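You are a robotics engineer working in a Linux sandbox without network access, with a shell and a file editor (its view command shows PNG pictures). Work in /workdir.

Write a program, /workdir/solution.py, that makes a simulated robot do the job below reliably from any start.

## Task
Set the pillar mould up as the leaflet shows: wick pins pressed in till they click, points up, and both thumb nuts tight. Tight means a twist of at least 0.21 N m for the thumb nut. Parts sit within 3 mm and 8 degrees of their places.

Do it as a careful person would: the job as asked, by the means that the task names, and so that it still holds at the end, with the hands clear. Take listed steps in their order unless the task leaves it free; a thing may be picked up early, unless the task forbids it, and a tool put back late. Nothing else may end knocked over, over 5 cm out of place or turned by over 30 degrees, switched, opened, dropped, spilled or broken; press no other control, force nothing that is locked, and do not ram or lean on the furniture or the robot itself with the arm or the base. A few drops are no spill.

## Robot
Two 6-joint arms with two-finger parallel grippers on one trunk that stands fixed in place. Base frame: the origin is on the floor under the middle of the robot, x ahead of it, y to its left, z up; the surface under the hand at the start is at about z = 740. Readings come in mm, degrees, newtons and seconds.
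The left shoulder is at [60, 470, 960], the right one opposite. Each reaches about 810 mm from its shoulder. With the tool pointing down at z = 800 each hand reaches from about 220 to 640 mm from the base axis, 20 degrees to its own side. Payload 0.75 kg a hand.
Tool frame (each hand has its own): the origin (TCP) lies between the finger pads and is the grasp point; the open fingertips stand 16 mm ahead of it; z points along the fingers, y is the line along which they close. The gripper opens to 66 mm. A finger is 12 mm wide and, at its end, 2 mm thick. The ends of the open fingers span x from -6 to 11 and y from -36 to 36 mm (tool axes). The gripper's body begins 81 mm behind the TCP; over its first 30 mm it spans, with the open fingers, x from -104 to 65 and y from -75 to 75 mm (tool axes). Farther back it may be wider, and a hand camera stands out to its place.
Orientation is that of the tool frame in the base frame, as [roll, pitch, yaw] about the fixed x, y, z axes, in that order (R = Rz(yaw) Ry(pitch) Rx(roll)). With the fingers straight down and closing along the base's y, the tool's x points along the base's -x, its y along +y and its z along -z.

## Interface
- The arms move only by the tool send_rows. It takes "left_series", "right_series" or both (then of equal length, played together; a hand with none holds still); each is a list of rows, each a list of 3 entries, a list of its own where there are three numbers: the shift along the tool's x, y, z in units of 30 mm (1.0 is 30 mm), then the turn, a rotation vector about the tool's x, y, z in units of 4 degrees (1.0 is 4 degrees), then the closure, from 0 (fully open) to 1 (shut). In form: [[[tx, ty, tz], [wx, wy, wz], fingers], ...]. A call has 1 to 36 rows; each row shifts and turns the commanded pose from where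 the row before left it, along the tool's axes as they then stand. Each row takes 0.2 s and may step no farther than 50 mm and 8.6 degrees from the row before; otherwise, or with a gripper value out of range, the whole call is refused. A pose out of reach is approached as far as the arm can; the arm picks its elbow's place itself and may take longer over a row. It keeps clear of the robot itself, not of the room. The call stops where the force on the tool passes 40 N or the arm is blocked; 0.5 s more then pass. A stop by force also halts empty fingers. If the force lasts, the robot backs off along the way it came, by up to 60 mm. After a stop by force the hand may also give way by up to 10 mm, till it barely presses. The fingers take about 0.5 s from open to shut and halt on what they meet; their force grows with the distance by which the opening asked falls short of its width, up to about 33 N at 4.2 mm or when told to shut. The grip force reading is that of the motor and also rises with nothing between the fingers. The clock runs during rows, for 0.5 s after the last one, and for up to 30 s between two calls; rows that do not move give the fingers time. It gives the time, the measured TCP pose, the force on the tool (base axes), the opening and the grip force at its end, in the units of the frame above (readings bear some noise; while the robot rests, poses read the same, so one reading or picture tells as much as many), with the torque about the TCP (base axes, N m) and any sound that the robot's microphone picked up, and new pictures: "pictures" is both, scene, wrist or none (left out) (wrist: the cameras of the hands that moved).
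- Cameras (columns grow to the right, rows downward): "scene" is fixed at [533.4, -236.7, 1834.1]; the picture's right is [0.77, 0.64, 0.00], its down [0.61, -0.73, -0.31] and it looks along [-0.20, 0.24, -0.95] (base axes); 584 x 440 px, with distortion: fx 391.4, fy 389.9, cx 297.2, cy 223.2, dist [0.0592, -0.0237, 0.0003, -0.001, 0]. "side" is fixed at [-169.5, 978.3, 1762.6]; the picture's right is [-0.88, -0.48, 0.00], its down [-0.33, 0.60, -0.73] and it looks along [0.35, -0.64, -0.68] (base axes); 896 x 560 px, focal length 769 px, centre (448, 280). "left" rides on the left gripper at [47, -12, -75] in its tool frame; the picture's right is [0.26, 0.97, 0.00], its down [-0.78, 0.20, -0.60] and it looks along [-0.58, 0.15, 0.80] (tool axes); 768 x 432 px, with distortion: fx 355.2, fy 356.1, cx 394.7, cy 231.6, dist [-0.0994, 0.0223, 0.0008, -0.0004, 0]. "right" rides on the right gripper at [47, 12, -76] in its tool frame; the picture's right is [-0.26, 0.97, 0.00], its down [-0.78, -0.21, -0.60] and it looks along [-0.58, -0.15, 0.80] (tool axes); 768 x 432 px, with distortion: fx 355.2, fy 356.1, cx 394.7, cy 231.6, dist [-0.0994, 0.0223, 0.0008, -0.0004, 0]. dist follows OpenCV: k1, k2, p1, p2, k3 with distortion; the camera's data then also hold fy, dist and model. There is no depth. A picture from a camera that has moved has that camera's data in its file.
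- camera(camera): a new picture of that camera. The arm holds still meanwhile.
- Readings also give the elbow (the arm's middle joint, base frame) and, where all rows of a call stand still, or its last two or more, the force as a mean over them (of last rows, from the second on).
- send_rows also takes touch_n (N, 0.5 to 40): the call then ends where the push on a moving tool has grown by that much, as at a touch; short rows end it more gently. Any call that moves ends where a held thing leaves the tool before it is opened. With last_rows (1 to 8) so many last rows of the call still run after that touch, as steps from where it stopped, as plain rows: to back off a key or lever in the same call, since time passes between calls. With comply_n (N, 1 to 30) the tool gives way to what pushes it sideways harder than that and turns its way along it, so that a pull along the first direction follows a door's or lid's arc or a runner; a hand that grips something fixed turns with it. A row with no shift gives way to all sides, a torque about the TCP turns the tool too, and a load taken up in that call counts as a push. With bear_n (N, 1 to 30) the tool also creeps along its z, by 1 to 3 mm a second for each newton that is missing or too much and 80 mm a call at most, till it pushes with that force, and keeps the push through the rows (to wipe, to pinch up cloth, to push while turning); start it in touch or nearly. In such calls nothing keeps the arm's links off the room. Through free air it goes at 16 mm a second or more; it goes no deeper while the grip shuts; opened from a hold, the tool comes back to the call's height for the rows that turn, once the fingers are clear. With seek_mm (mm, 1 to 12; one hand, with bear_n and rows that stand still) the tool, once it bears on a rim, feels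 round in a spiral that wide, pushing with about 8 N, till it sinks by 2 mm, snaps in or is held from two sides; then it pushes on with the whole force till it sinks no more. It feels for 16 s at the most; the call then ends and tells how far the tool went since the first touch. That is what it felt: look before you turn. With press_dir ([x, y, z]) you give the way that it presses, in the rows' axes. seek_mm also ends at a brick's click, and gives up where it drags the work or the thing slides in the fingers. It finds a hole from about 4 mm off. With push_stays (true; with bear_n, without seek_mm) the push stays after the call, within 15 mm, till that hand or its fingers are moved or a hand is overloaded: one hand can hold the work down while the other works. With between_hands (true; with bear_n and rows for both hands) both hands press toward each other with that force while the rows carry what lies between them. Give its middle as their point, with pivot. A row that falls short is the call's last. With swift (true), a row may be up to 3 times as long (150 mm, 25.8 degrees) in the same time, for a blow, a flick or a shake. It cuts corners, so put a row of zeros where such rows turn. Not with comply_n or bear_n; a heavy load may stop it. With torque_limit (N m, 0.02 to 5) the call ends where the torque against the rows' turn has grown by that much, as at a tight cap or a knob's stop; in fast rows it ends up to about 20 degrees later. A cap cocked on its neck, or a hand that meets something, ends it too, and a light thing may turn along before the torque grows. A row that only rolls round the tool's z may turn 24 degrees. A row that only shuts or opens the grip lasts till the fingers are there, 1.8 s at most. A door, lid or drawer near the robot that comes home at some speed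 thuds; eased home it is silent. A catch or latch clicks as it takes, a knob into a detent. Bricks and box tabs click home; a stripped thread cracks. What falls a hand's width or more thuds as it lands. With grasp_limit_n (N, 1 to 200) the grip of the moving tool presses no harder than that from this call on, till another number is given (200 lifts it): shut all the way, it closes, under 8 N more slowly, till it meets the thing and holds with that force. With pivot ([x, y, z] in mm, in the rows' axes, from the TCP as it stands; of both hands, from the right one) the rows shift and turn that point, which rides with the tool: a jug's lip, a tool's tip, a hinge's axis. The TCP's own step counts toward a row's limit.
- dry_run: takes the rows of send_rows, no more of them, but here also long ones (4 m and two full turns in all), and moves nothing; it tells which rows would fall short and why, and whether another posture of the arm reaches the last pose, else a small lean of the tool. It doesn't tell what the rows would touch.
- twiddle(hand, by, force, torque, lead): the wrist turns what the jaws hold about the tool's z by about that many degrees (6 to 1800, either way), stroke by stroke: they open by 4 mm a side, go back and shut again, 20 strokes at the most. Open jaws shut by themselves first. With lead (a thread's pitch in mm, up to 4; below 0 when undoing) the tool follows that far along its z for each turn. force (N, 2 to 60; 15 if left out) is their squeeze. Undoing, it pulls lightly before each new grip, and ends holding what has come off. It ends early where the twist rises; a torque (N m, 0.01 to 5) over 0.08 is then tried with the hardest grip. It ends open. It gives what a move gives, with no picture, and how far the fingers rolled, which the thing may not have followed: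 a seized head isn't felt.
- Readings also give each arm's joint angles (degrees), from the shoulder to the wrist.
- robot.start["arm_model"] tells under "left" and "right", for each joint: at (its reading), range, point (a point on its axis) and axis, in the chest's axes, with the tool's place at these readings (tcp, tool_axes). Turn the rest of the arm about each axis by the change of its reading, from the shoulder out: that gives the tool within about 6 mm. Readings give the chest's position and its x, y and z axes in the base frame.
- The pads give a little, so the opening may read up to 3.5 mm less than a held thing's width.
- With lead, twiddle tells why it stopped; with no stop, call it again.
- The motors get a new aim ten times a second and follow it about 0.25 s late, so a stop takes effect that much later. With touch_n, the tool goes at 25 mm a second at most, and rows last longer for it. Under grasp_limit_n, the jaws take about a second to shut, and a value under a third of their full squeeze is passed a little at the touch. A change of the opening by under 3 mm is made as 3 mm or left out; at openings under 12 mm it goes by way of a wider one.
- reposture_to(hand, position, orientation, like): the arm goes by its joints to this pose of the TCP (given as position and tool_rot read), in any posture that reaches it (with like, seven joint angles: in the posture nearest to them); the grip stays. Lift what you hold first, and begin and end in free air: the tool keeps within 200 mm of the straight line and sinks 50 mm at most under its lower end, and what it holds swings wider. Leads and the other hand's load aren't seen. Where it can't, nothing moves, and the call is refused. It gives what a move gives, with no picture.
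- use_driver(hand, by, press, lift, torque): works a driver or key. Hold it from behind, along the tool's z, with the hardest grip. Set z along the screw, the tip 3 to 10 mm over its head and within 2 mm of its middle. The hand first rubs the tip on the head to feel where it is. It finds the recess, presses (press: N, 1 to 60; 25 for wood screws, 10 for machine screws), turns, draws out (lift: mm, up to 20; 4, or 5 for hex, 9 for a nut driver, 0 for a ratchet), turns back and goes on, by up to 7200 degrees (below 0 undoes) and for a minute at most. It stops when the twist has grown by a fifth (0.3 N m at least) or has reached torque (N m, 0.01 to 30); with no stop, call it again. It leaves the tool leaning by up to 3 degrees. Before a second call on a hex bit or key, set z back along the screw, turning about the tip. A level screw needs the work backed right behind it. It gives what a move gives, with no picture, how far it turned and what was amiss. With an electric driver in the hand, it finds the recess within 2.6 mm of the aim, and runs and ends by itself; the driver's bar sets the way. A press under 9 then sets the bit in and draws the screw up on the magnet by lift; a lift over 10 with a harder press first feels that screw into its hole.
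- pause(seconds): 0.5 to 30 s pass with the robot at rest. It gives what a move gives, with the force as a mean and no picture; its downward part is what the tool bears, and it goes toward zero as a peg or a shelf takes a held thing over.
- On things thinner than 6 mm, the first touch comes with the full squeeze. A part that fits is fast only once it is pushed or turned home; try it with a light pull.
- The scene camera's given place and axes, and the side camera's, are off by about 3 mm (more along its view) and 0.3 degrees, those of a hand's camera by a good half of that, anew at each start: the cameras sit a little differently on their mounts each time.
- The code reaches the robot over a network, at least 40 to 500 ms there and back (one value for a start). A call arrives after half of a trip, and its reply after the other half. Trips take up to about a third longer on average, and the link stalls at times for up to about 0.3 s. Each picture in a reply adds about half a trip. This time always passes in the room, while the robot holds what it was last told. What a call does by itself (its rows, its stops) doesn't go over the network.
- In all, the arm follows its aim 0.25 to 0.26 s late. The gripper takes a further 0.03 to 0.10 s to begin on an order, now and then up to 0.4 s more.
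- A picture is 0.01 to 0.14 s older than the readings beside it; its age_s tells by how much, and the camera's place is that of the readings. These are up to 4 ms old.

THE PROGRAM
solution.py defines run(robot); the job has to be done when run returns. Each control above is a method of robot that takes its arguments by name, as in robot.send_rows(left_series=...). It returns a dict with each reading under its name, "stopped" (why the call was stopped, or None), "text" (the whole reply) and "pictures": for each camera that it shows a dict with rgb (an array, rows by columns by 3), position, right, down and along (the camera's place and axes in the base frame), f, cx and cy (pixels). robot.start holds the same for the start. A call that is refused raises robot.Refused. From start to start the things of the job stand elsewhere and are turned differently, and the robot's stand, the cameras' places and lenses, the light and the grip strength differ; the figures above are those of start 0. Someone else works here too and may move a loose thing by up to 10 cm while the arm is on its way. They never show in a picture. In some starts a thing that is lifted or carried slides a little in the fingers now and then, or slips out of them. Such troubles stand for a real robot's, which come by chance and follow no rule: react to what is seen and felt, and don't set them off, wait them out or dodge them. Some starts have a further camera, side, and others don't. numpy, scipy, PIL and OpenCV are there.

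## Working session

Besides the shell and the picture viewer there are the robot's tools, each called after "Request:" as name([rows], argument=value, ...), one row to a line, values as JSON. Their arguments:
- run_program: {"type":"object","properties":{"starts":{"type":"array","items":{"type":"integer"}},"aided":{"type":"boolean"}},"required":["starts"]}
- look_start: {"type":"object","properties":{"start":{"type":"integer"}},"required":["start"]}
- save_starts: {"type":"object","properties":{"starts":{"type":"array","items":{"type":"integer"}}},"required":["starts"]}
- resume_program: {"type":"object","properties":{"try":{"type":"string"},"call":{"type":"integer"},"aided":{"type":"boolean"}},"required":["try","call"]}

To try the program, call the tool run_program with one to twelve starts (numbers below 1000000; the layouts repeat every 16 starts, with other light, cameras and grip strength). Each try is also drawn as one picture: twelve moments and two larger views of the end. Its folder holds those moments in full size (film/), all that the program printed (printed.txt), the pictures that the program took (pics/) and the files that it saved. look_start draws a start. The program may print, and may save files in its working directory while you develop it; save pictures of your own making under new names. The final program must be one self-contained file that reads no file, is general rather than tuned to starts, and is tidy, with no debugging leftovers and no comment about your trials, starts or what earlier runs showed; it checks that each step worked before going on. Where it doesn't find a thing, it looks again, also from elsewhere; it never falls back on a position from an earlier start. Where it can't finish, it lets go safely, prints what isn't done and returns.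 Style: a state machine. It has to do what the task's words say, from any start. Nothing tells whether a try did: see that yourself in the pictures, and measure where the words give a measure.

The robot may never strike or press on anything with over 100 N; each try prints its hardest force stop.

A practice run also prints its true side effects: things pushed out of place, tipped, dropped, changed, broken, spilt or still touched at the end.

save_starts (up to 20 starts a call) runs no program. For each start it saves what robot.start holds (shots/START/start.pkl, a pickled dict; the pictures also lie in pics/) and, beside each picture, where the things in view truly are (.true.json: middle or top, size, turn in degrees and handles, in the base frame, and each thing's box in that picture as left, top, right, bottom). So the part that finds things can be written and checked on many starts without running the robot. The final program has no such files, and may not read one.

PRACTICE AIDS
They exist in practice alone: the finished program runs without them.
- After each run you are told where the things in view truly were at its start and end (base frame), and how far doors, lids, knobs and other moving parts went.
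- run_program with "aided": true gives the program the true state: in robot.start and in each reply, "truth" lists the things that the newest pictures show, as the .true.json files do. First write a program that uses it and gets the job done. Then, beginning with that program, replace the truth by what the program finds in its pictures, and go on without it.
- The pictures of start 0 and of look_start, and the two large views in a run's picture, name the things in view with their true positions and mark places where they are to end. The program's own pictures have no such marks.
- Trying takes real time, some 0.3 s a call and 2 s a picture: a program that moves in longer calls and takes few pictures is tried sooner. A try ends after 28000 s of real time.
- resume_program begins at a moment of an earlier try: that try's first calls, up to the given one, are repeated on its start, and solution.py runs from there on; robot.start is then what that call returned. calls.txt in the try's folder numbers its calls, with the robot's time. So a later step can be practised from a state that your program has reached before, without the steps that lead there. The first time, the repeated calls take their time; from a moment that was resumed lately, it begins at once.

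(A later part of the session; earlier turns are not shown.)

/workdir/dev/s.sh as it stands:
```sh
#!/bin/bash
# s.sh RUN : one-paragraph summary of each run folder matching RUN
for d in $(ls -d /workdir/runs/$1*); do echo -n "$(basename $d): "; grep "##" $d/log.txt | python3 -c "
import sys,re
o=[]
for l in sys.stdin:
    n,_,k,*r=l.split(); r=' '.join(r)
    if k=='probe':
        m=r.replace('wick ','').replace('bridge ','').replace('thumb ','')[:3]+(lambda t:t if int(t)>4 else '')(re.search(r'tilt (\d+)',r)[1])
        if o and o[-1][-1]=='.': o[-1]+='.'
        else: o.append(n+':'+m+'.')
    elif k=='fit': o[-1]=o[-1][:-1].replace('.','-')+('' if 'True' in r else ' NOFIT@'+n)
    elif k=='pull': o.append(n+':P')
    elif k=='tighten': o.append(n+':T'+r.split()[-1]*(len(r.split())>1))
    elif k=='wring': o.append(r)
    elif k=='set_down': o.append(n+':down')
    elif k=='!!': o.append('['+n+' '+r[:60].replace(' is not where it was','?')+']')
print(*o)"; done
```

Request:
run_program(starts=[17,22,28,29])

```text
start 17: the program ran to its end; ended at 1561 s after 785 calls; force stops 0; side effects: none; picture: runs/029_start17/film.png
truly, at the start (base frame, mm): mould base middle [536.0, 4.0, 809.0], turned 60.0 degrees; square mould tube middle [433.0, 254.0, 782.0], turned -42.0 degrees; round mould tube middle [527.0, 290.0, 782.0], turned 134.0 degrees; hexagonal mould tube middle [370.0, -103.0, 782.0], turned 150.0 degrees; bridge bar middle [579.0, -401.0, 771.0], turned -115.0 degrees; washer middle [536.0, -292.0, 764.0], turned -115.0 degrees; washer middle [514.0, -341.0, 764.0], turned -115.0 degrees; wick pin middle [640.0, 343.0, 803.0], turned -100.0 degrees; wick pin middle [631.0, 294.0, 803.0], turned -100.0 degrees; wick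 pin middle [622.0, 245.0, 803.0], turned -100.0 degrees; thumb nut middle [491.0, -390.0, 770.0], turned -115.0 degrees; thumb nut middle [468.0, -439.0, 770.0], turned -115.0 degrees; pin block middle [633.0, 295.0, 757.0], turned -100.0 degrees
truly, at the end (base frame, mm): mould base middle [398.0, -190.0, 809.0], turned 85.0 degrees; square mould tube middle [392.0, -262.0, 800.0], turned -95.0 degrees; round mould tube middle [398.0, -190.0, 800.0], turned 83.0 degrees; hexagonal mould tube middle [404.0, -118.0, 800.0], turned 145.0 degrees; bridge bar middle [398.0, -190.0, 848.0], turned -95.0 degrees; washer middle [388.0, -312.0, 855.0], turned -126.0 degrees; washer middle [409.0, -69.0, 855.0], turned -44.0 degrees; wick pin middle [392.0, -262.0, 813.0], turned 178.0 degrees; wick pin middle [404.0, -118.0, 813.0], turned -78.0 degrees; wick pin middle [398.0, -190.0, 813.0], turned -146.0 degrees; thumb nut middle [387.0, -311.0, 865.0], turned -125.0 degrees; thumb nut middle [408.0, -68.0, 865.0], turned -102.0 degrees; parts board middle [539.0, -382.0, 753.0], turned -115.0 degrees
fit: no clear way for the left arm
fit: no clear way for the left arm
The mould is set up.

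start 22: the program ran to its end; ended at 1330 s after 746 calls; force stops 0; side effects: none; picture: runs/029_start22/film.png
truly, at the start (base frame, mm): mould base middle [527.0, -127.0, 809.0], turned -83.0 degrees; square mould tube middle [397.0, 65.0, 782.0], turned -94.0 degrees; round mould tube middle [521.0, 96.0, 782.0], turned -42.0 degrees; hexagonal mould tube middle [392.0, -58.0, 782.0], turned 67.0 degrees; bridge bar middle [587.0, -468.0, 771.0], turned -113.0 degrees; washer middle [540.0, -361.0, 764.0], turned -113.0 degrees; washer middle [519.0, -410.0, 764.0], turned -113.0 degrees; wick pin middle [585.0, 292.0, 803.0], turned -99.0 degrees; wick pin middle [577.0, 243.0, 803.0], turned -99.0 degrees; wick pin middle [569.0, 194.0, 803.0], turned -99.0 degrees; thumb nut middle [498.0, -460.0, 770.0], turned -113.0 degrees; thumb nut middle [477.0, -510.0, 770.0], turned -113.0 degrees; parts board middle [546.0, -451.0, 753.0], turned -113.0 degrees
truly, at the end (base frame, mm): mould base middle [423.0, -215.0, 809.0], turned -95.0 degrees; square mould tube middle [430.0, -143.0, 800.0], turned 175.0 degrees; round mould tube middle [423.0, -215.0, 800.0], turned -53.0 degrees; hexagonal mould tube middle [416.0, -287.0, 800.0], turned 85.0 degrees; bridge bar middle [423.0, -215.0, 848.0], turned -95.0 degrees; washer middle [434.0, -94.0, 855.0], turned -81.0 degrees; washer middle [411.0, -337.0, 855.0], turned -110.0 degrees; wick pin middle [416.0, -287.0, 813.0], turned -167.0 degrees; wick pin middle [423.0, -215.0, 813.0], turned -70.0 degrees; wick pin middle [430.0, -144.0, 814.0], turned 61.0 degrees; thumb nut middle [434.0, -94.0, 865.0], turned -128.0 degrees; thumb nut middle [411.0, -337.0, 865.0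], turned -113.0 degrees; parts board middle [546.0, -451.0, 753.0], turned -113.0 degrees
pick: the wick pin is not where it was
pick: the round tube is not where it was
fit: the base is not where it was
fit: the base is not where it was
The mould is set up.

start 28: the program crashed; ended at 1817 s after 971 calls; force stops 1, the hardest at 40 N; side effects: none; picture: runs/029_start28/film.png
truly, at the start (base frame, mm): mould base middle [538.0, -116.0, 809.0], turned 166.0 degrees; square mould tube middle [582.0, 411.0, 782.0], turned 101.0 degrees; round mould tube middle [428.0, 70.0, 782.0], turned 8.0 degrees; hexagonal mould tube middle [375.0, 229.0, 782.0], turned 5.0 degrees; bridge bar middle [591.0, -403.0, 771.0], turned -82.0 degrees; washer middle [496.0, -334.0, 764.0], turned -82.0 degrees; washer middle [503.0, -387.0, 764.0], turned -82.0 degrees; wick pin middle [479.0, 295.0, 803.0], turned -53.0 degrees; wick pin middle [509.0, 255.0, 803.0], turned -53.0 degrees; wick pin middle [539.0, 215.0, 803.0], turned -53.0 degrees; thumb nut middle [511.0, -441.0, 770.0], turned -82.0 degrees; thumb nut middle [518.0, -494.0, 770.0], turned -82.0 degrees; pin block middle [510.0, 257.0, 757.0], turned -53.0 degrees
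truly, at the end (base frame, mm): mould base middle [492.0, 407.0, 809.0], turned 136.0 degrees; square mould tube middle [544.0, 357.0, 800.0], turned 46.0 degrees; round mould tube middle [492.0, 407.0, 800.0], turned 45.0 degrees; hexagonal mould tube middle [441.0, 458.0, 800.0], turned 16.0 degrees; bridge bar middle [492.0, 407.0, 848.0], turned 136.0 degrees; washer middle [578.0, 322.0, 855.0], turned -15.0 degrees; washer middle [356.0, 7.0, 742.0], turned -75.0 degrees; wick pin middle [440.0, 458.0, 814.0], turned 135.0 degrees; wick pin middle [492.0, 407.0, 813.0], turned -44.0 degrees; wick pin middle [543.0, 357.0, 813.0], turned -74.0 degrees; thumb nut middle [511.0, -441.0, 770.0], turned -82.0 degrees; thumb nut middle [518.0, -494.0, 770.0], turned -82.0 degrees; pin block middle [507.0, 256.0, 757.0], turned -52.0 degrees
pick: the square tube is not where it was
fit: no clear way for the left arm
pick: the left arm was stopped
pick: the washer is not where it was
Traceback (most recent call last):
  File "solution.py", line 1827, in run
    try: Job(Spy(robot)).run()
         ~~~~~~~~~~~~~~~~~~~^^
  File "solution.py", line 1581, in run
    state = getattr(self, state.name.lower())()
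  File "solution.py", line 1803, in wrapped
    r=f(s,*a,**k); note('##',name,*show(s,r,*a)); return r
  File "solution.py", line 1620, in search
    self.hands.search(thing)
    ~~~~~~~~~~~~~~~~~^^^^^^^
  File "solution.py", line 1279, in search
    places = [place for place in Chart(self.views, self.room.things).candidates(thing.model, 0.2)
                                 ~~~~~~~~~~~~~~~~~~~~~~~~~~~~~~~~~~~~~~~~~~~~~~^^^^^^^^^^^^^^^^^^
  File "solution.py", line 927, in candidates
    patches = PATCHES[model]
              ~~~~~~~^^^^^^^
KeyError: <<run_path>.Part object at 0x7f2d81cdd250>

start 29: the program ran to its end; ended at 862 s after 482 calls; force stops 0; side effects: none; picture: runs/029_start29/film.png
truly, at the start (base frame, mm): mould base middle [512.0, 83.0, 809.0], turned 104.0 degrees; square mould tube middle [665.0, 533.0, 782.0], turned -32.0 degrees; round mould tube middle [412.0, 504.0, 782.0], turned 151.0 degrees; hexagonal mould tube middle [371.0, 250.0, 782.0], turned 71.0 degrees; bridge bar middle [563.0, -268.0, 771.0], turned -78.0 degrees; washer middle [463.0, -206.0, 764.0], turned -78.0 degrees; washer middle [474.0, -259.0, 764.0], turned -78.0 degrees; wick pin middle [483.0, 396.0, 803.0], turned -100.0 degrees; wick pin middle [475.0, 346.0, 803.0], turned -100.0 degrees; wick pin middle [466.0, 297.0, 803.0], turned -100.0 degrees; thumb nut middle [486.0, -312.0, 770.0], turned -78.0 degrees; thumb nut middle [497.0, -365.0, 770.0], turned -78.0 degrees; pin block middle [477.0, 347.0, 757.0], turned -100.0 degrees; parts board middle [519.0, -277.0, 753.0], turned -78.0 degrees
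truly, at the end (base frame, mm): mould base middle [361.0, -23.0, 809.0], turned 85.0 degrees; square mould tube middle [356.0, -94.0, 800.0], turned -95.0 degrees; round mould tube middle [361.0, -22.0, 800.0], turned -152.0 degrees; hexagonal mould tube middle [368.0, 49.0, 800.0], turned 145.0 degrees; bridge bar middle [496.0, -151.0, 756.0], turned -86.0 degrees; washer middle [463.0, -206.0, 764.0], turned -78.0 degrees; washer middle [474.0, -259.0, 764.0], turned -78.0 degrees; wick pin middle [368.0, 49.0, 813.0], turned -5.0 degrees; wick pin middle [361.0, -23.0, 813.0], turned -91.0 degrees; wick pin middle [355.0, -95.0, 813.0], turned -125.0 degrees; thumb nut middle [486.0, -312.0, 770.0], turned -78.0 degrees; thumb nut middle [497.0, -365.0, 770.0], turned -78.0 degrees; pin block middle [475.0, 346.0, 757.0], turned -100.0 degrees
fit: no clear way for the left arm
fit: no clear way for the left arm
fit: the bridge bar slipped out
Not done: bridge bar, washer, washer, thumb nut, thumb nut, tightening, tightening
```

```bash
cd /workdir; bash dev/s.sh 029; cat dev/g.sh; grep "##" runs/029_start29/log.txt | cut -c1-220
```

```text
029_start17: 77:down 96:P 114:P 138:pin6 170:pin9 198:pin10 228:squ. [229 fit: no clear way for the left arm] 245:squ. [246 fit: no clear way for the left arm] 262:squ 286:rou 312:down 335:hex 355:P 378:P 401:P 422:bar 450:was 477:was 510:nut---- 597:nut---- 0.36 720:T 0.42 783:T [783 The mould is set up.]
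029_start22: 88:down 105:P 121:P 142:P 161:P 182:pin 214:pin [226 pick: the wick pin?] 258:pin 287:squ [296 pick: the round tube?] 340:rou14 [358 fit: the base?] [366 fit: the base?] 383:hex15 406:P 426:P 450:P 469:P 498:bar 525:was 559:was 586:nut 609:nut 0.40 677:T 0.38 744:T [744 The mould is set up.]
029_start28: [63 pick: the square tube?] 95:down 111:P 127:P 143:P 161:P 176:P 195:P 210:P 226:P 242:P 259:P 274:P 291:P 306:P 323:P 339:P 354:P 373:P 389:P 407:P 424:P 440:P 456:P 472:P 489:P 506:P 527:P 554:pin 586:pin 615:pin 653:squ. [654 fit: no clear way for the left arm] 672:squ 697:rou 723:hex 743:P 759:P 790:down [808 pick: the left arm was stopped] 841:bar 870:down 920:was 951:down [957 pick: the washer?]
029_start29: 83:P 106:P 126:P 142:P 158:P 176:P 205:pin 243:pin 276:pin 300:rou. [301 fit: no clear way for the left arm] 318:rou 344:hex. [345 fit: no clear way for the left arm] 359:hex 385:squ10 412:P 433:P 449:P 469:P [480 fit: the bridge bar slipped out] [480 Not done: bridge bar, washer, washer, thumb nut, thumb nut, ]
#!/bin/bash
# g.sh RUN from to : compact log lines
f=$(ls -d /workdir/runs/*$1 | tail -1)/log.txt
awk -v a=$2 -v b=$3 '$1>=a && $1<=b' $f | grep -v " camera " | sed -E 's/ +/ /g; s/\[ /[/g; s/\. / /g; s/\.\]/]/g; s/ t[0-9]+//' | cut -c1-${4:-170}
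19 ## calibrate left True [-1.28 -0.02  0.28  0.02  1.02 -2.03]
34 ## calibrate right True [ 0.37 -0.25  0.4   0.28 -0.73  1.83]
65 ## search [[294.0, -547.0], [897.0, 583.0]] [('leafl', 761, 114, -101), ('base', 509, 85, 104), ('parts', 520, -274, -77), ('pin b', 474, 356, 81), ('squar', 658, 545, 59), ('round', 405, 511, -1), ('hexag', 369, 257,
65 ## choose PULL [-122.  -15.   15.]
83 ## pull True [506.6   79.15 740.64] 102.9 []
83 ## choose PULL [122. -75.  90.]
106 ## pull True [551.42 111.46 739.43] 86.3 []
106 ## choose PULL [-122. -105.  195.]
126 ## pull True [530.51 103.71 740.22] 79.4 []
126 ## choose PULL [-122. -105.  165.]
142 ## pull True [516.75 106.54 739.69] 73.5 []
142 ## choose PULL [-122. -105.  150.]
158 ## pull True [506.55 112.8  739.6 ] 68.1 []
158 ## choose PULL [-122.  -90.  120.]
176 ## pull True [445.04 125.26 740.19] 44.1 []
176 ## choose PICK left wick pin tilt 0 -72.0
205 ## probe wick pin tilt 0 [-0.31  0.15 -3.56]
210 ## click True [ -0.39   0.52 -11.85]
213 ## fit True
213 ## choose PICK left wick pin tilt 0 0.0
243 ## probe wick pin tilt 1 [-0.88  0.24 -2.51]
248 ## click True [  0.5    1.34 -11.89]
251 ## fit True
251 ## choose PICK left wick pin tilt 0 72.0
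276 ## probe wick pin tilt 2 [-0.38 -0.36 -3.25]
278 ## click True [ -0.18  -0.19 -11.3 ]
281 ## fit True
281 ## choose PICK left round tube tilt 0 0.0
300 ## probe round tube tilt 0 [-1.51 -0.25 -2.63]
301 ## !! fit: no clear way for the left arm
306 ## search [[294.0, -547.0], [897.0, 583.0]] [('leafl', 761, 114, -101), ('base', 450, 131, 45), ('parts', 520, -274, -77), ('pin b', 472, 356, 81), ('squar', 658, 545, 59), ('round', 405, 511, -1), ('hexag', 369, 257
306 ## choose FIT
318 ## probe round tube tilt 1 [ 0.83 -0.25 -5.55]
320 ## sink True [  0.5   -0.3  -11.15]
323 ## fit True
323 ## choose PICK left hexagonal tube tilt 0 72.0
344 ## probe hexagonal tube tilt 2 [-0.17  0.86 -2.57]
345 ## !! fit: no clear way for the left arm
350 ## search [[294.0, -547.0], [897.0, 583.0]] [('leafl', 761, 114, -101), ('base', 449, 132, 45), ('parts', 520, -274, -77), ('pin b', 472, 356, 81), ('squar', 658, 545, 59), ('hexag', 370, 257, 12)]
350 ## choose FIT
359 ## probe hexagonal tube tilt 1 [-0.16 -0.03 -3.46]
361 ## sink True [ -0.06   0.17 -11.69]
364 ## fit True
364 ## choose PICK left square tube tilt 10 -72.0
385 ## probe square tube tilt 10 [ 0.17  0.73 -5.79]
387 ## sink True [ -0.28   0.27 -11.13]
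390 ## fit True
390 ## choose PULL [-122.   45.  165.]
412 ## pull True [406.33 -12.04 739.65] 64.8 []
412 ## choose PULL [122.  75. 105.]
433 ## pull True [373.44  46.65 740.63] 87.1 []
433 ## choose PULL [122. -15.  15.]
449 ## pull True [372.85  54.78 740.56] 87.1 []
449 ## choose PULL [-122.    0.   75.]
469 ## pull True [358.87 -21.69 740.32] 85.3 []
469 ## choose PICK right bridge bar tilt 0 0.0
480 ## !! fit: the bridge bar slipped out
480 ## !! Not done: bridge bar, washer, washer, thumb nut, thumb nut, tightening, tightening
```

View /workdir/runs/029_start29/film.png

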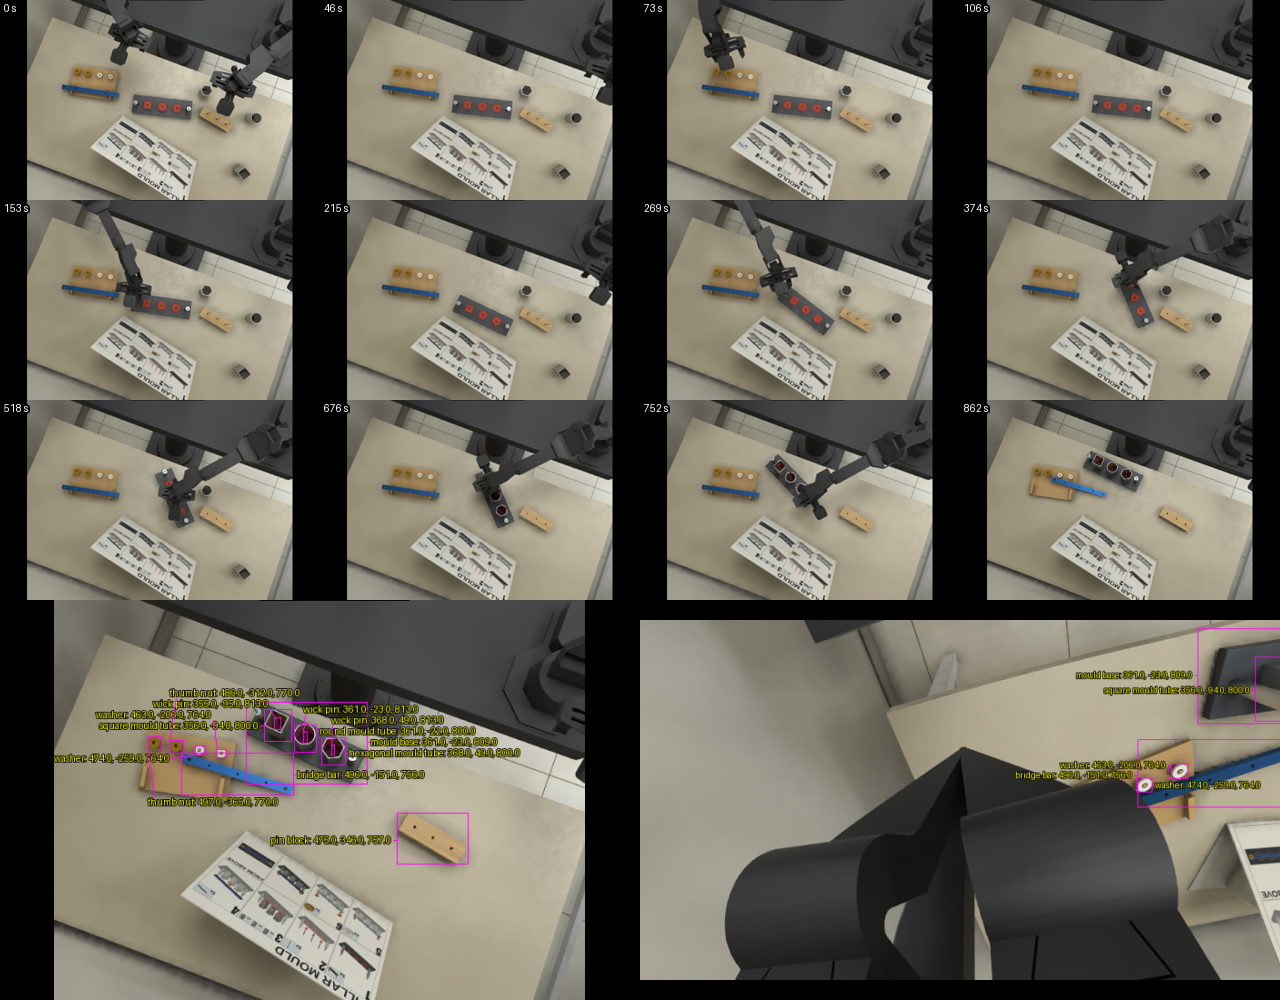

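```bash
cd /workdir && bash dev/g.sh 029_start29 106 128 250; echo ......; bash dev/g.sh 029_start29 469 482 300; tail -n 8 runs/029_start29/calls.txt | cut -c1-300
```

```text
106 fit base 0.98 354 d [-0.1 0.3 -0.6 0.1 0.2 -0.8]
106 ## pull True [551.42 111.46 739.43] 86.3 []
106 ## choose PULL [-122 -105 195]
107 grip<pull<<genexpr> r [232 -473.2 1060.9] F [2 0 0] T -0.05 w 65.6 0 
108 travel<park<travel l [298.6 431.3 1058.8] F [9 -2 4] T 0.03 w 65.6 0 
109 travel<park<travel l [240.7 467.2 1062.5] F [9 -2 4] T 0.03 w 65.6 0 
110 travel<travel<pull r [542.5 -56.3 930.2] F [-18 -15 -3] T -0.05 w 65.6 0 
111 travel<travel<pull r [545.3 -15.2 909.3] F [7 6 4] T 0.02 w 65.6 0 
112 fit base 0.93 246 d [-1.7 0.1 0.8 0 0.2 -0.5]
113 grip<pull<<genexpr> r [544.5 -15.6 909.4] F [-18 -16 -3] T -0.03 w 35.6 0 
114 nudge<settle<pull r [535.2 -26.7 905.6] F [22 17 0] T 0.03 w 35.6 0 
115 nudge<settle<pull r [537.5 -23.5 911.3] F [-2 -2 -4] T 0.02 w 35.6 0 
116 glide<pull<<genexpr> r [536.6 -22.9 831.5] F [3 2 4] T 0.07 w 35.6 0 
117 nudge<settle<pull r [538.9 -23.8 824.3] F [-18 -14 2] T -0.04 w 35.6 0 
118 grip<pull<<genexpr> r [538.3 -23 824.2] F [-12 -8 3] T 0.02 w 17.6 33 
119 pull<<genexpr><pull r [509.3 -20.8 824.5] F [20 10 -4] T 0.07 w 17.6 33 
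120 press<pull<<genexpr> r [509.1 -20.8 824.4] F [3 1 -1] T 0.1 w 17.6 33 
121 grip<pull<<genexpr> r [508.8 -19.3 824.7] F [6 7 -0] T 0.0 w 35.6 0 
122 glide<pull<<genexpr> r [507.9 -20.2 906.4] F [-0 -1 -7] T 0.01 w 35.6 0 
123 grip<pull<<genexpr> r [508 -20.1 907.4] F [1 0 -6] T -0.02 w 65.6 0 
124 travel<travel<inspect r [463.3 -8.4 950.1] F [0 -1 -8] T 0.0 w 65.6 0 
125 travel<travel<inspect r [418.6 -6.6 992.6] F [-2 -4 -6] T 0.04 w 65.6 0 
126 fit base 0.94 301 d [-0.8 0.6 0.2 0 0 -0 ]
126 ## pull True [530.51 103.71 740.22] 79.4 []
126 ## choose PULL [-122 -105 165]
127 grip<pull<<genexpr> r [418.6 -6.3 993.7] F [1 1 -3] T 0.04 w 65.6 0 
128 travel<travel<pull r [453.2 -6.3 960.3] F [2 4 6] T -0.05 w 65.6 0 
......
469 fit base 0.89 118 d [-0.6 -0.1 0.3 -0 0.1 0.2]
469 ## pull True [358.87 -21.69 740.32] 85.3 []
469 ## choose PICK right bridge bar tilt 0 0.0
470 grip<pick<pick r [272 -113 942.7] F [7 10 -1] T 0.0 w 66.0 0 
471 travel<travel<pick r [564.1 -264.3 883.7] F [-18 -7 1] T 0.01 w 66.0 0 
472 travel<travel<pick r [563.3 -267 822.3] F [2 -0 5] T 0.02 w 66.0 0 
473 fit bridge bar 1.00 150 d [0.8 -0.5 1 0 0 -0 ]
474 glide<pick<pick r [563.3 -266.2 807 ] F [4 2 5] T 0.01 w 44.0 0 
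475 fit bridge bar 1.00 157 d [0.9 -0.4 0.8 0 -0 -0 ]
476 glide<pick<pick r [563.2 -265.8 780.9] F [3 1 4] T -0.06 w 44.0 0 
477 nudge<settle<pick r [562.1 -266.3 777.4] F [8 3 3] T 0.0 w 44.0 0 
478 grip<pick<pick r [561.8 -266.3 776.9] F [-6 -2 2] T -0.02 w 21.6 33 
479 glide<pick<pick r [560.9 -266.8 796.4] F [5 1 -9] T -0.01 w 21.6 33 
480 travel<travel<hover r [465.1 -112.2 915.2] F [6 6 2] T -0.03 w 0.0 24 heard: thud | stopped in row 10 (right hand): the held thing left the tool; the commanded pose is now the measured one
480 ## !! fit: the bridge bar slipped out
480 ## !! Not done: bridge bar, washer, washer, thumb nut, thumb nut, tightening, tightening
481 travel<park<finish r [283.7 -453 1075.5] F [10 1 5] T 0.05 w 0.0 24 
482 travel<park<finish r [233.1 -472.8 1062 ] F [8 2 4] T 0.01 w 0.0 24 
475 844.6 s camera
476 846.7 s send_rows
477 847.8 s send_rows
478 849.0 s send_rows
479 851.3 s send_rows
480 854.6 s send_rows
481 860.4 s send_rows
482 862.0 s send_rows
```

```bash
cd /workdir && grep "##" runs/029_start28/log.txt | cut -c1-160; bash dev/g.sh 029_start28 798 812 300
```

```text
19 ## calibrate left True [-0.12 -0.14 -0.15  1.83  0.12  0.8 ]
36 ## calibrate right True [ 0.64  0.16 -0.09 -2.23 -0.33  0.12]
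59 ## search [[334.0, -551.0], [978.0, 546.0]] [('leafl', 868, -27, -87), ('base', 539, -118, 166), ('parts', 549, -411, -82), ('pin b', 510, 254, 127), ('squar
59 ## choose PICK left square tube tilt 0 [400. 360.]
63 ## !! pick: the square tube is not where it was
69 ## search [[334.0, -551.0], [978.0, 546.0]] [('leafl', 868, -27, -87), ('base', 539, -118, 166), ('parts', 549, -411, -82), ('pin b', 510, 254, 127), ('squar
69 ## choose PICK left square tube tilt 0 [400. 360.]
95 ## set_down
95 ## choose PULL [ 122. -120.  225.]
111 ## pull True [ 543.96 -108.71  738.96] 162.4 []
111 ## choose PULL [ 122. -120.  195.]
127 ## pull True [557.31 -98.8  739.37] 157.6 []
127 ## choose PULL [ 122. -105.  165.]
143 ## pull True [562.53 -86.3  739.16] 152.3 []
143 ## choose PULL [ 122. -105.  225.]
161 ## pull True [571.44 -77.52 739.2 ] 147.0 []
161 ## choose PULL [ 122. -105.  240.]
176 ## pull True [581.96 -69.82 739.35] 142.6 []
176 ## choose PULL [ 122. -105.  195.]
195 ## pull True [648.04 -19.11 739.65] 109.5 []
195 ## choose PULL [122. -45. 165.]
210 ## pull True [649.38  -0.02 739.99] 105.1 []
210 ## choose PULL [122. -60.  60.]
226 ## pull True [657.29  12.82 739.22] 100.1 []
226 ## choose PULL [122. -30. 120.]
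242 ## pull True [656.09  30.91 740.66] 96.6 []
242 ## choose PULL [122. -15. 150.]
259 ## pull True [650.47  48.26 740.42] 96.0 []
259 ## choose PULL [122. -60.  30.]
274 ## pull True [657.28  50.92 740.59] 93.0 []
274 ## choose PULL [122. -15. 150.]
291 ## pull True [654.02  65.49 740.83] 92.1 []
291 ## choose PULL [122. -15. 135.]
306 ## pull True [652.21  84.86 741.11] 90.6 []
306 ## choose PULL [122.   0. 225.]
323 ## pull True [649.96 103.05 741.04] 92.8 []
323 ## choose PULL [122.   0. 225.]
339 ## pull True [648.52 126.58 740.97] 94.7 []
339 ## choose PULL [122. -15. 180.]
354 ## pull True [646.83 147.86 741.11] 93.4 []
354 ## choose PULL [122. -15. 150.]
373 ## pull True [647.66 170.15 741.38] 92.3 []
373 ## choose PULL [122. -15. 120.]
389 ## pull True [649.91 193.8  741.7 ] 91.0 []
389 ## choose PULL [122.   0. 120.]
407 ## pull True [646.8  210.08 741.76] 92.1 []
407 ## choose PULL [122. -15.  90.]
424 ## pull True [647.75 227.35 741.77] 90.6 []
424 ## choose PULL [122. -15.  75.]
440 ## pull True [652.09 245.76 741.98] 89.9 []
440 ## choose PULL [122.   0.  60.]
456 ## pull True [651.69 261.94 741.81] 90.5 []
456 ## choose PULL [122.   0.  45.]
472 ## pull True [649.54 281.36 741.69] 90.9 []
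472 ## choose PULL [122.  30.  75.]
489 ## pull True [638.26 297.79 741.93] 95.8 []
489 ## choose PULL [-122.   60.   15.]
506 ## pull True [645.72 291.76 742.05] 98.6 []
506 ## choose PULL [122.  60. 195.]
527 ## pull True [524.63 383.88 742.01] 131.1 []
527 ## choose PICK left wick pin tilt 0 -72.0
554 ## probe wick pin tilt 0 [ 0.12  0.42 -2.46]
559 ## click True [  0.26   1.04 -11.86]
562 ## fit True
562 ## choose PICK left wick pin tilt 0 0.0
586 ## probe wick pin tilt 1 [ 0.1   0.09 -3.92]
591 ## click True [  0.11   0.44 -12.24]
594 ## fit True
594 ## choose PICK left wick pin tilt 0 72.0
615 ## probe wick pin tilt 1 [-0.3  -0.68 -3.75]
620 ## click True [ -0.55  -0.88 -10.13]
623 ## fit True
623 ## choose PICK left square tube tilt 0 -72.0
653 ## probe square tube tilt 0 [ 0.15  0.81 -2.71]
654 ## !! fit: no clear way for the left arm
659 ## search [[334.0, -551.0], [978.0, 546.0]] [('leafl', 868, -27, -87), ('base', 525, 384, 131), ('parts', 549, -411, -82), ('pin b', 508, 253, 127), ('squar
659 ## choose FIT
672 ## probe square tube tilt 1 [ 0.66  0.26 -3.61]
674 ## sink True [  1.04   0.29 -10.41]
677 ## fit True
677 ## choose PICK left round tube tilt 0 0.0
697 ## probe round tube tilt 0 [ 0.53  0.35 -3.46]
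699 ## sink True [  0.5    0.59 -10.91]
702 ## fit True
702 ## choose PICK left hexagonal tube tilt 0 72.0
723 ## probe hexagonal tube tilt 1 [ 1.05  0.56 -4.99]
725 ## sink True [  0.21   0.24 -11.6 ]
728 ## fit True
728 ## choose PULL [122.  30.  30.]
743 ## pull True [501.31 396.83 741.65] 135.1 []
743 ## choose PULL [122.   0.  15.]
759 ## pull True [492.11 404.6  741.68] 135.8 []
759 ## choose PICK right bridge bar tilt 10 [400.  40.]
790 ## set_down
790 ## choose PICK left bridge bar tilt 0 0.0
808 ## !! pick: the left arm was stopped
814 ## search [[334.0, -551.0], [978.0, 546.0]] [('leafl', 868, -27, -87), ('base', 492, 405, 136), ('parts', 549, -411, -82), ('pin b', 508, 253, 127), ('bridg
814 ## choose PICK left bridge bar tilt 0 0.0
841 ## probe bridge bar tilt 1 [-1.53  0.86 -3.85]
843 ## sink True [ -2.18   0.8  -33.63]
846 ## fit True
846 ## choose PICK right washer tilt 10 [400.  40.]
870 ## set_down
870 ## choose PICK left washer tilt 0 -122.0
920 ## probe washer tilt 1 [ 1.47  0.28 -5.35]
922 ## sink True [  1.46   0.07 -21.6 ]
925 ## fit True
925 ## choose PICK right washer tilt 10 [400.  40.]
951 ## set_down
951 ## choose PICK left washer tilt 0 122.0
957 ## !! pick: the washer is not where it was
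798 fit bridge bar 1.00 157 d [-0.6 -0.1 -0.6 -0 -0.3 -0.1]
799 glide<pick<pick l [402.9 41.1 753.8] F [-11 14 6] T 0.02 w 44.1 0 
800 nudge<settle<pick l [403.7 40.8 753.7] F [-0 0 12] T 0.18 w 43.3 0 
801 nudge<settle<pick l [403.9 40.7 753.7] F [-15 17 13] T 0.16 w 43.3 0 
802 nudge<settle<pick l [403.9 40.8 753.7] F [-3 4 17] T 0.21 w 43.3 0 
803 nudge<settle<pick l [403.9 40.8 753.7] F [-15 19 16] T 0.25 w 43.3 0 
804 nudge<settle<pick l [404.1 40.8 753.7] F [-6 8 19] T 0.28 w 42.9 0 
805 nudge<settle<pick l [404.2 40.9 753.7] F [-4 5 22] T 0.3 w 42.9 0 
806 nudge<settle<pick l [404.1 40.9 753.7] F [-11 15 20] T 0.24 w 42.9 0 
807 nudge<settle<pick l [404.5 40.6 753.6] F [-18 23 25] T 0.25 w 42.9 0 
808 grip<pick<pick l [407.7 40.6 753.6] F [-1 1 0] T -0.02 w 21.7 33 stopped in row 1 (left hand): the force on the tool passed its limit at 40 N (the readings are from after the stop); the commanded pose is now the measured one
808 ## !! pick: the left arm was stopped
809 press<back_off<recover l [408 39.8 753.7] F [2 -2 12] T 0.12 w 21.7 33 
810 grip<back_off<recover l [411.9 39.2 753.9] F [11 -10 11] T 0.03 w 33.4 0 
811 glide<back_off<recover l [408.1 40 798 ] F [2 -0 -7] T -0.01 w 33.8 0 
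812 travel<travel<inspect l [355.3 79.4 940.3] F [12 -15 1] T -0.03 w 33.8 0 
```

View /workdir/runs/029_start28/film.png

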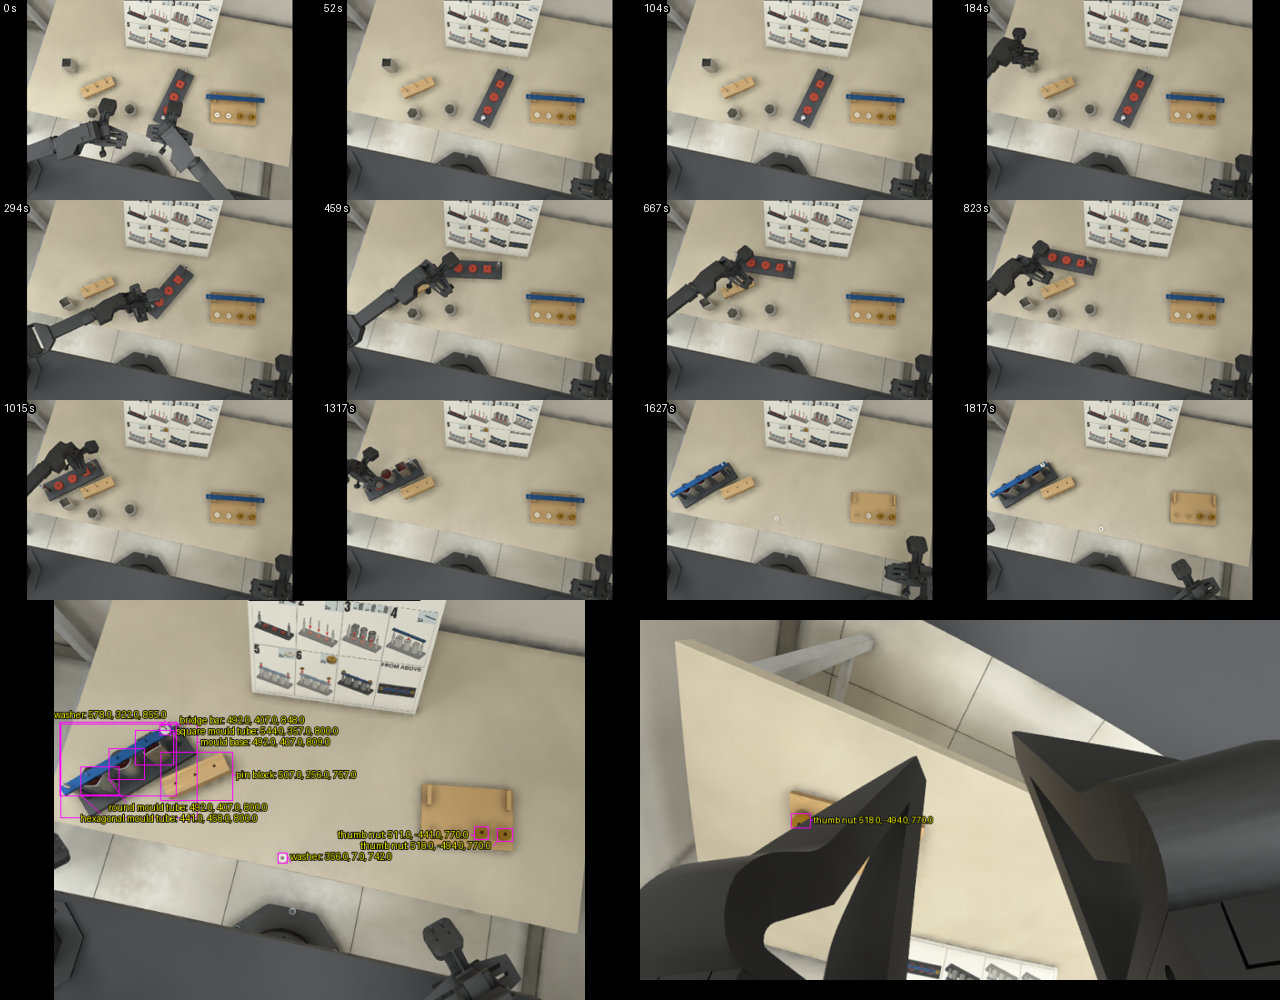

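```bash
cd /workdir && bash dev/g.sh 029_start17 483 575 150 | grep -v "nudge\|grip<"; bash dev/g.sh 029_start17 590 660 150 | grep "##\|fit \|hold"
```

```text
484 travel<travel<pick r [497 -382.4 882.4] F [-3 -1 4] T -0.01 w 66.0 0 
485 travel<travel<pick r [494.6 -385.2 824.2] F [-1 1 5] T -0.02 w 66.0 0 
486 fit thumb nut 0.87 94 d [-0.6 0.9 -2.7 -0 -0 -0.4]
487 glide<pick<pick r [494.4 -387.1 807.3] F [3 1 5] T 0.01 w 51.0 0 
488 fit thumb nut 0.92 112 d [-1.3 0.6 -3 -0 0 0 ]
489 glide<pick<pick r [493 -385.6 782.2] F [1 -1 5] T 0.08 w 51.0 0 
493 glide<pick<pick r [493.6 -387 799.5] F [-1 1 -10] T -0.01 w 29.0 33 
494 travel<travel<hover r [440.5 -338.1 939.8] F [15 4 -3] T 0.0 w 29.0 33 
495 travel<travel<hover r [389.6 -306.1 954.8] F [12 6 -3] T 0.0 w 29.0 33 
496 fit bridge bar 1.00 60 d [0 -0.1 -0.7 -0 0 0.3]
496 fit bridge bar 1.00 56 d [-0 -0.3 -0 0 -0 0 ]
496 fit base 0.69 11 d [-0.2 -0 -0 0 -0 0 ]
496 hold thumb nut 0.89 126 slid [0.8 -0.2 0.4] [-0 -0.2 0 ]
497 glide<probe<fit r [391.7 -301.5 902.9] F [2 -0 5] T -0.02 w 29.0 32 
508 swing<probe<fit r [390.6 -302.7 901.4] F [-2 -1 3] T 0.01 w 29.0 33 
509 swing<probe<fit r [389.4 -303.1 894.7] F [-3 -1 5] T -0.01 w 29.0 33 
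510 swing<probe<fit r [389.5 -303.1 894.5] F [-10 -6 9] T -0.03 w 29.0 33 
510 ## probe thumb nut tilt 1 [1.11 0.07 -2.59]
511 glide<fit<fit r [389.2 -303.3 917.8] F [1 0 -10] T 0.0 w 29.0 33 
512 travel<travel<hover r [389 -303.8 953.1] F [0 0 -10] T 0.03 w 29.0 33 
513 fit bridge bar 0.96 44 d [0 -0.8 -0.1 -0 0 0.3]
513 fit bridge bar 1.00 42 d [-0 -0.1 -0 0 -0 0.1]
513 fit base 0.61 11 d [-0.4 0 -0 -0 -0 -0 ]
513 hold thumb nut 0.87 123 slid [0 -0 -0] [-0 -0.1 0 ]
514 glide<probe<fit r [392.9 -300.4 904.9] F [2 0 5] T -0.05 w 29.0 33 
518 swing<probe<fit r [391.2 -301.5 902.1] F [-1 -0 3] T -0.02 w 29.0 33 
519 swing<probe<fit r [389.9 -302 894.9] F [-1 0 4] T -0.01 w 29.0 33 
520 swing<probe<fit r [389.9 -302 894.6] F [-2 -3 10] T -0.02 w 29.0 33 
520 ## probe thumb nut tilt 1 [0.37 -0.58 -1.51]
521 glide<fit<fit r [388.2 -303.1 916.3] F [1 1 -10] T -0.01 w 29.0 33 
522 travel<travel<hover r [388.9 -304.2 954 ] F [0 0 -8] T -0.02 w 29.0 32 
523 fit bridge bar 1.00 46 d [0.3 -0.2 -0 0 -0 -0.1]
523 fit bridge bar 1.00 47 d [-0 -0 -0 0 -0 0]
523 fit base 0.56 10 d [0.2 0.3 -0 -0 0 -0 ]
523 hold thumb nut 0.87 123 slid [-0 -0 0] [-0 -0.2 0 ]
524 glide<probe<fit r [392.6 -300.6 904 ] F [2 1 6] T -0.09 w 29.0 32 
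526 swing<probe<fit r [390.4 -302.6 901.8] F [1 1 5] T 0.03 w 29.0 33 
531 swing<probe<fit r [389.5 -303.3 894.7] F [-5 -4 3] T 0.03 w 29.0 33 
532 swing<probe<fit r [389.6 -303.2 894.5] F [-8 -5 7] T 0.01 w 29.0 32 
532 ## probe thumb nut tilt 1 [0.73 0.23 -1.6 ]
533 glide<fit<fit r [388.7 -302.6 917.8] F [1 1 -8] T 0.01 w 29.0 32 
534 travel<travel<hover r [388.5 -303.5 954.1] F [1 2 -10] T -0.01 w 29.0 33 
535 fit bridge bar 1.00 44 d [-0.3 0.4 0 0 -0 -0.1]
535 fit bridge bar 1.00 43 d [-0 0 0 0 -0 -0]
535 fit base 0.69 11 d [-0.2 -0 -0 0 -0 0 ]
535 hold thumb nut 0.86 121 slid [-0 0 0.1] [-0 -0.1 0 ]
536 glide<probe<fit r [390.5 -300.4 904.6] F [0 -1 5] T -0.03 w 29.0 32 
543 swing<probe<fit r [390.7 -302.3 901 ] F [-1 -0 4] T 0.0 w 29.0 33 
546 swing<probe<fit r [389.2 -302.6 894.6] F [-4 -2 2] T 0.01 w 29.0 32 
547 swing<probe<fit r [389.3 -302.6 894.4] F [-2 -1 13] T 0.0 w 29.0 33 
547 ## probe thumb nut tilt 1 [-0.12 -0.36 -1.78]
548 glide<fit<fit r [388.1 -303.6 916.8] F [1 0 -9] T 0.05 w 29.0 32 
549 travel<travel<hover r [388.8 -303.3 954.5] F [1 1 -9] T 0.03 w 29.0 33 
550 fit bridge bar 1.00 46 d [-0.1 -0.2 -0 0 -0 0.2]
550 fit bridge bar 1.00 46 d [-0 0 0 0 -0 -0]
550 fit base 0.72 13 d [-0.3 0.1 -0 -0 -0 -0 ]
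550 hold thumb nut 0.86 120 slid [-0 0 0.1] [-0 -0 0]
551 glide<probe<fit r [392 -300.6 905.1] F [1 -0 5] T -0.04 w 29.0 32 
556 swing<probe<fit r [391.7 -301.9 900.3] F [-1 -1 2] T 0.01 w 29.0 32 
557 swing<probe<fit r [390.7 -302.9 892.9] F [-4 -3 3] T -0.02 w 29.0 32 
557 ## probe thumb nut tilt 1 [0.85 0.54 -3.34]
558 glide<sink<fit r [391 -303.2 880.1] F [2 -0 6] T 0.0 w 29.0 33 
559 hold thumb nut 0.86 93 slid [-0 0 0.1] [-0 -0.8 0 ]
559 ## sink True [0.66 0.9 -16.29]
560 press<let_go<fit r [391.1 -303.2 880.2] F [-4 -4 -2] T 0.03 w 29.0 33 
562 glide<let_go<fit r [391.3 -301.8 909.8] F [-0 -0 -9] T 0.02 w 39.0 0 
562 ## fit True
562 ## choose PICK right thumb nut tilt 0 122.0
564 travel<travel<pick r [477.5 -435.5 884.2] F [2 1 6] T 0.0 w 66.0 0 
565 travel<travel<pick r [472.6 -436.2 823.3] F [3 -1 5] T 0.03 w 66.0 0 
566 fit thumb nut 0.92 99 d [-0.4 1.2 -2.7 0 0 0.7]
567 glide<pick<pick r [471.2 -437.1 807.7] F [3 -1 6] T -0.11 w 51.0 0 
568 fit thumb nut 0.91 110 d [-0.6 1.4 -2.7 -0 0 0.5]
569 glide<pick<pick r [469.5 -435.3 781.6] F [-1 1 6] T -0.02 w 51.0 0 
574 glide<pick<pick r [470.2 -438.3 798.7] F [-1 1 -10] T 0.04 w 29.0 33 
575 travel<travel<hover r [441.6 -118.9 954.8] F [-15 -14 -4] T 0.05 w 29.0 33 
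596 swing<probe<fit r [406.2 -57.8 897.5] F [-6 -6 0] T -0.07 w 29.0 33 
597 swing<probe<fit r [405.8 -58.1 896.7] F [-11 -13 2] T -0.01 w 29.0 33 
597 ## probe thumb nut tilt 1 [0.56 0.15 -2.74]
598 glide<fit<fit r [407.7 -56.6 919.5] F [5 5 -6] T 0.0 w 29.0 33 
600 fit bridge bar 1.00 69 d [0.1 0.1 -0 -0 -0 -0 ]
600 fit bridge bar 1.00 67 d [0 0 0 -0 -0 0]
600 fit base 0.56 9 d [0.1 -0.2 0 0 -0 -0 ]
600 hold thumb nut 0.88 120 slid [-0 -0 0.1] [-0 -0.1 0 ]
601 glide<probe<fit r [408.1 -58.3 909.8] F [2 2 4] T -0.03 w 29.0 33 
604 swing<probe<fit r [406.9 -57.4 904.6] F [3 2 5] T 0.04 w 29.0 33 
605 swing<probe<fit r [406 -58.2 896.7] F [-9 -11 1] T -0.02 w 29.0 33 
606 swing<probe<fit r [407 -57.9 896.2] F [-9 -11 3] T 0.0 w 29.0 33 
606 ## probe thumb nut tilt 1 [-0.33 0.44 -2.37]
607 glide<fit<fit r [407.2 -58.2 916.4] F [0 -1 -8] T -0.01 w 29.0 32 
611 fit bridge bar 0.99 71 d [0.1 -0.4 -0 -0 -0 -0 ]
611 fit bridge bar 1.00 71 d [0 0 0 -0 -0 0]
611 fit base 0.47 9 d [-0.1 -0.3 0 0 -0 -0 ]
611 hold thumb nut 0.90 122 slid [-0.1 -0 0.1] [0 -0.2 0 ]
612 glide<probe<fit r [408.1 -55.4 908.8] F [-4 -4 2] T 0.02 w 29.0 32 
623 swing<probe<fit r [407.9 -57 905.6] F [5 4 4] T 0.0 w 29.0 32 
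624 swing<probe<fit r [407.3 -57.4 901.1] F [0 1 4] T -0.01 w 29.0 33 
625 swing<probe<fit r [406.7 -57.6 896.6] F [-12 -16 -2] T -0.02 w 29.0 32 
625 ## probe thumb nut tilt 2 [0.26 -0.16 -1.92]
626 glide<fit<fit r [407 -58.3 919.4] F [1 2 -7] T -0.01 w 29.0 32 
628 fit bridge bar 1.00 73 d [-0.4 0.5 -0.4 -0 -0 -0 ]
628 fit bridge bar 1.00 72 d [0.1 -0.1 -0 -0 -0 0 ]
628 fit base 0.58 11 d [-0.1 -0.6 0 0 -0 -0 ]
628 hold thumb nut 0.89 121 slid [0 -0 -0.1] [-0 0.2 0 ]
629 glide<probe<fit r [406.4 -58 907.8] F [3 2 5] T -0.03 w 29.0 32 
632 swing<probe<fit r [405.6 -58.1 904.5] F [-2 -2 3] T 0.01 w 29.0 32 
633 swing<probe<fit r [405.1 -58.3 898.4] F [1 1 4] T 0.0 w 29.0 33 
634 swing<probe<fit r [405.1 -58.5 896.8] F [-1 -2 7] T -0.02 w 29.0 32 
634 ## probe thumb nut tilt 1 [0.57 -0.19 -1.68]
635 glide<fit<fit r [405.6 -58.5 918.9] F [0 -1 -8] T 0.0 w 29.0 33 
637 fit bridge bar 1.00 67 d [0.1 0.1 -0 0 0 0 ]
637 fit bridge bar 1.00 67 d [0 -0 -0 0 0 0]
637 fit base 0.44 8 d [-0.1 -0.2 0 0 -0 -0 ]
637 hold thumb nut 0.92 126 slid [0 -0 -0.1] [-0 0.1 0 ]
638 glide<probe<fit r [407.7 -54.6 907.9] F [3 2 5] T -0.02 w 29.0 33 
649 swing<probe<fit r [407.7 -56 904.5] F [-5 -5 2] T 0.02 w 29.0 33 
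650 swing<probe<fit r [407.2 -56.8 897.2] F [-7 -8 0] T -0.04 w 29.0 33 
651 swing<probe<fit r [407.2 -57.3 893.3] F [-9 -9 0] T 0.02 w 29.0 33 
651 ## probe thumb nut tilt 1 [0.3 0.36 -5.21]
652 glide<sink<fit r [407.5 -57.3 885.1] F [-1 -1 2] T 0.05 w 29.0 32 
653 hold thumb nut 0.92 126 slid [-0.1 0 0.1] [0 -0.1 0 ]
653 ## sink True [0.03 0.56 -13.48]
654 press<let_go<fit r [407.5 -57.6 885.4] F [-1 -0 -3] T 0.0 w 29.0 32 
655 grip<let_go<fit r [407.9 -57.1 887.2] F [-2 -1 -2] T 0.0 w 39.0 0 
656 glide<let_go<fit r [408.7 -57 918.6] F [4 5 -5] T -0.02 w 39.0 0 
656 ## fit True
656 ## choose TIGHTEN
660 fit bridge bar 0.95 84 d [-0.1 0.2 -0.1 0 0 -0 ]
660 fit bridge bar 0.96 85 d [-0 0 -0 -0 -0 0]
660 fit base 0.00 0 d [0 0 0 0 -0 -0]
660 fit thumb nut 0.86 85 d [0.2 -0.9 -1.8 -0 0 0.5]
```

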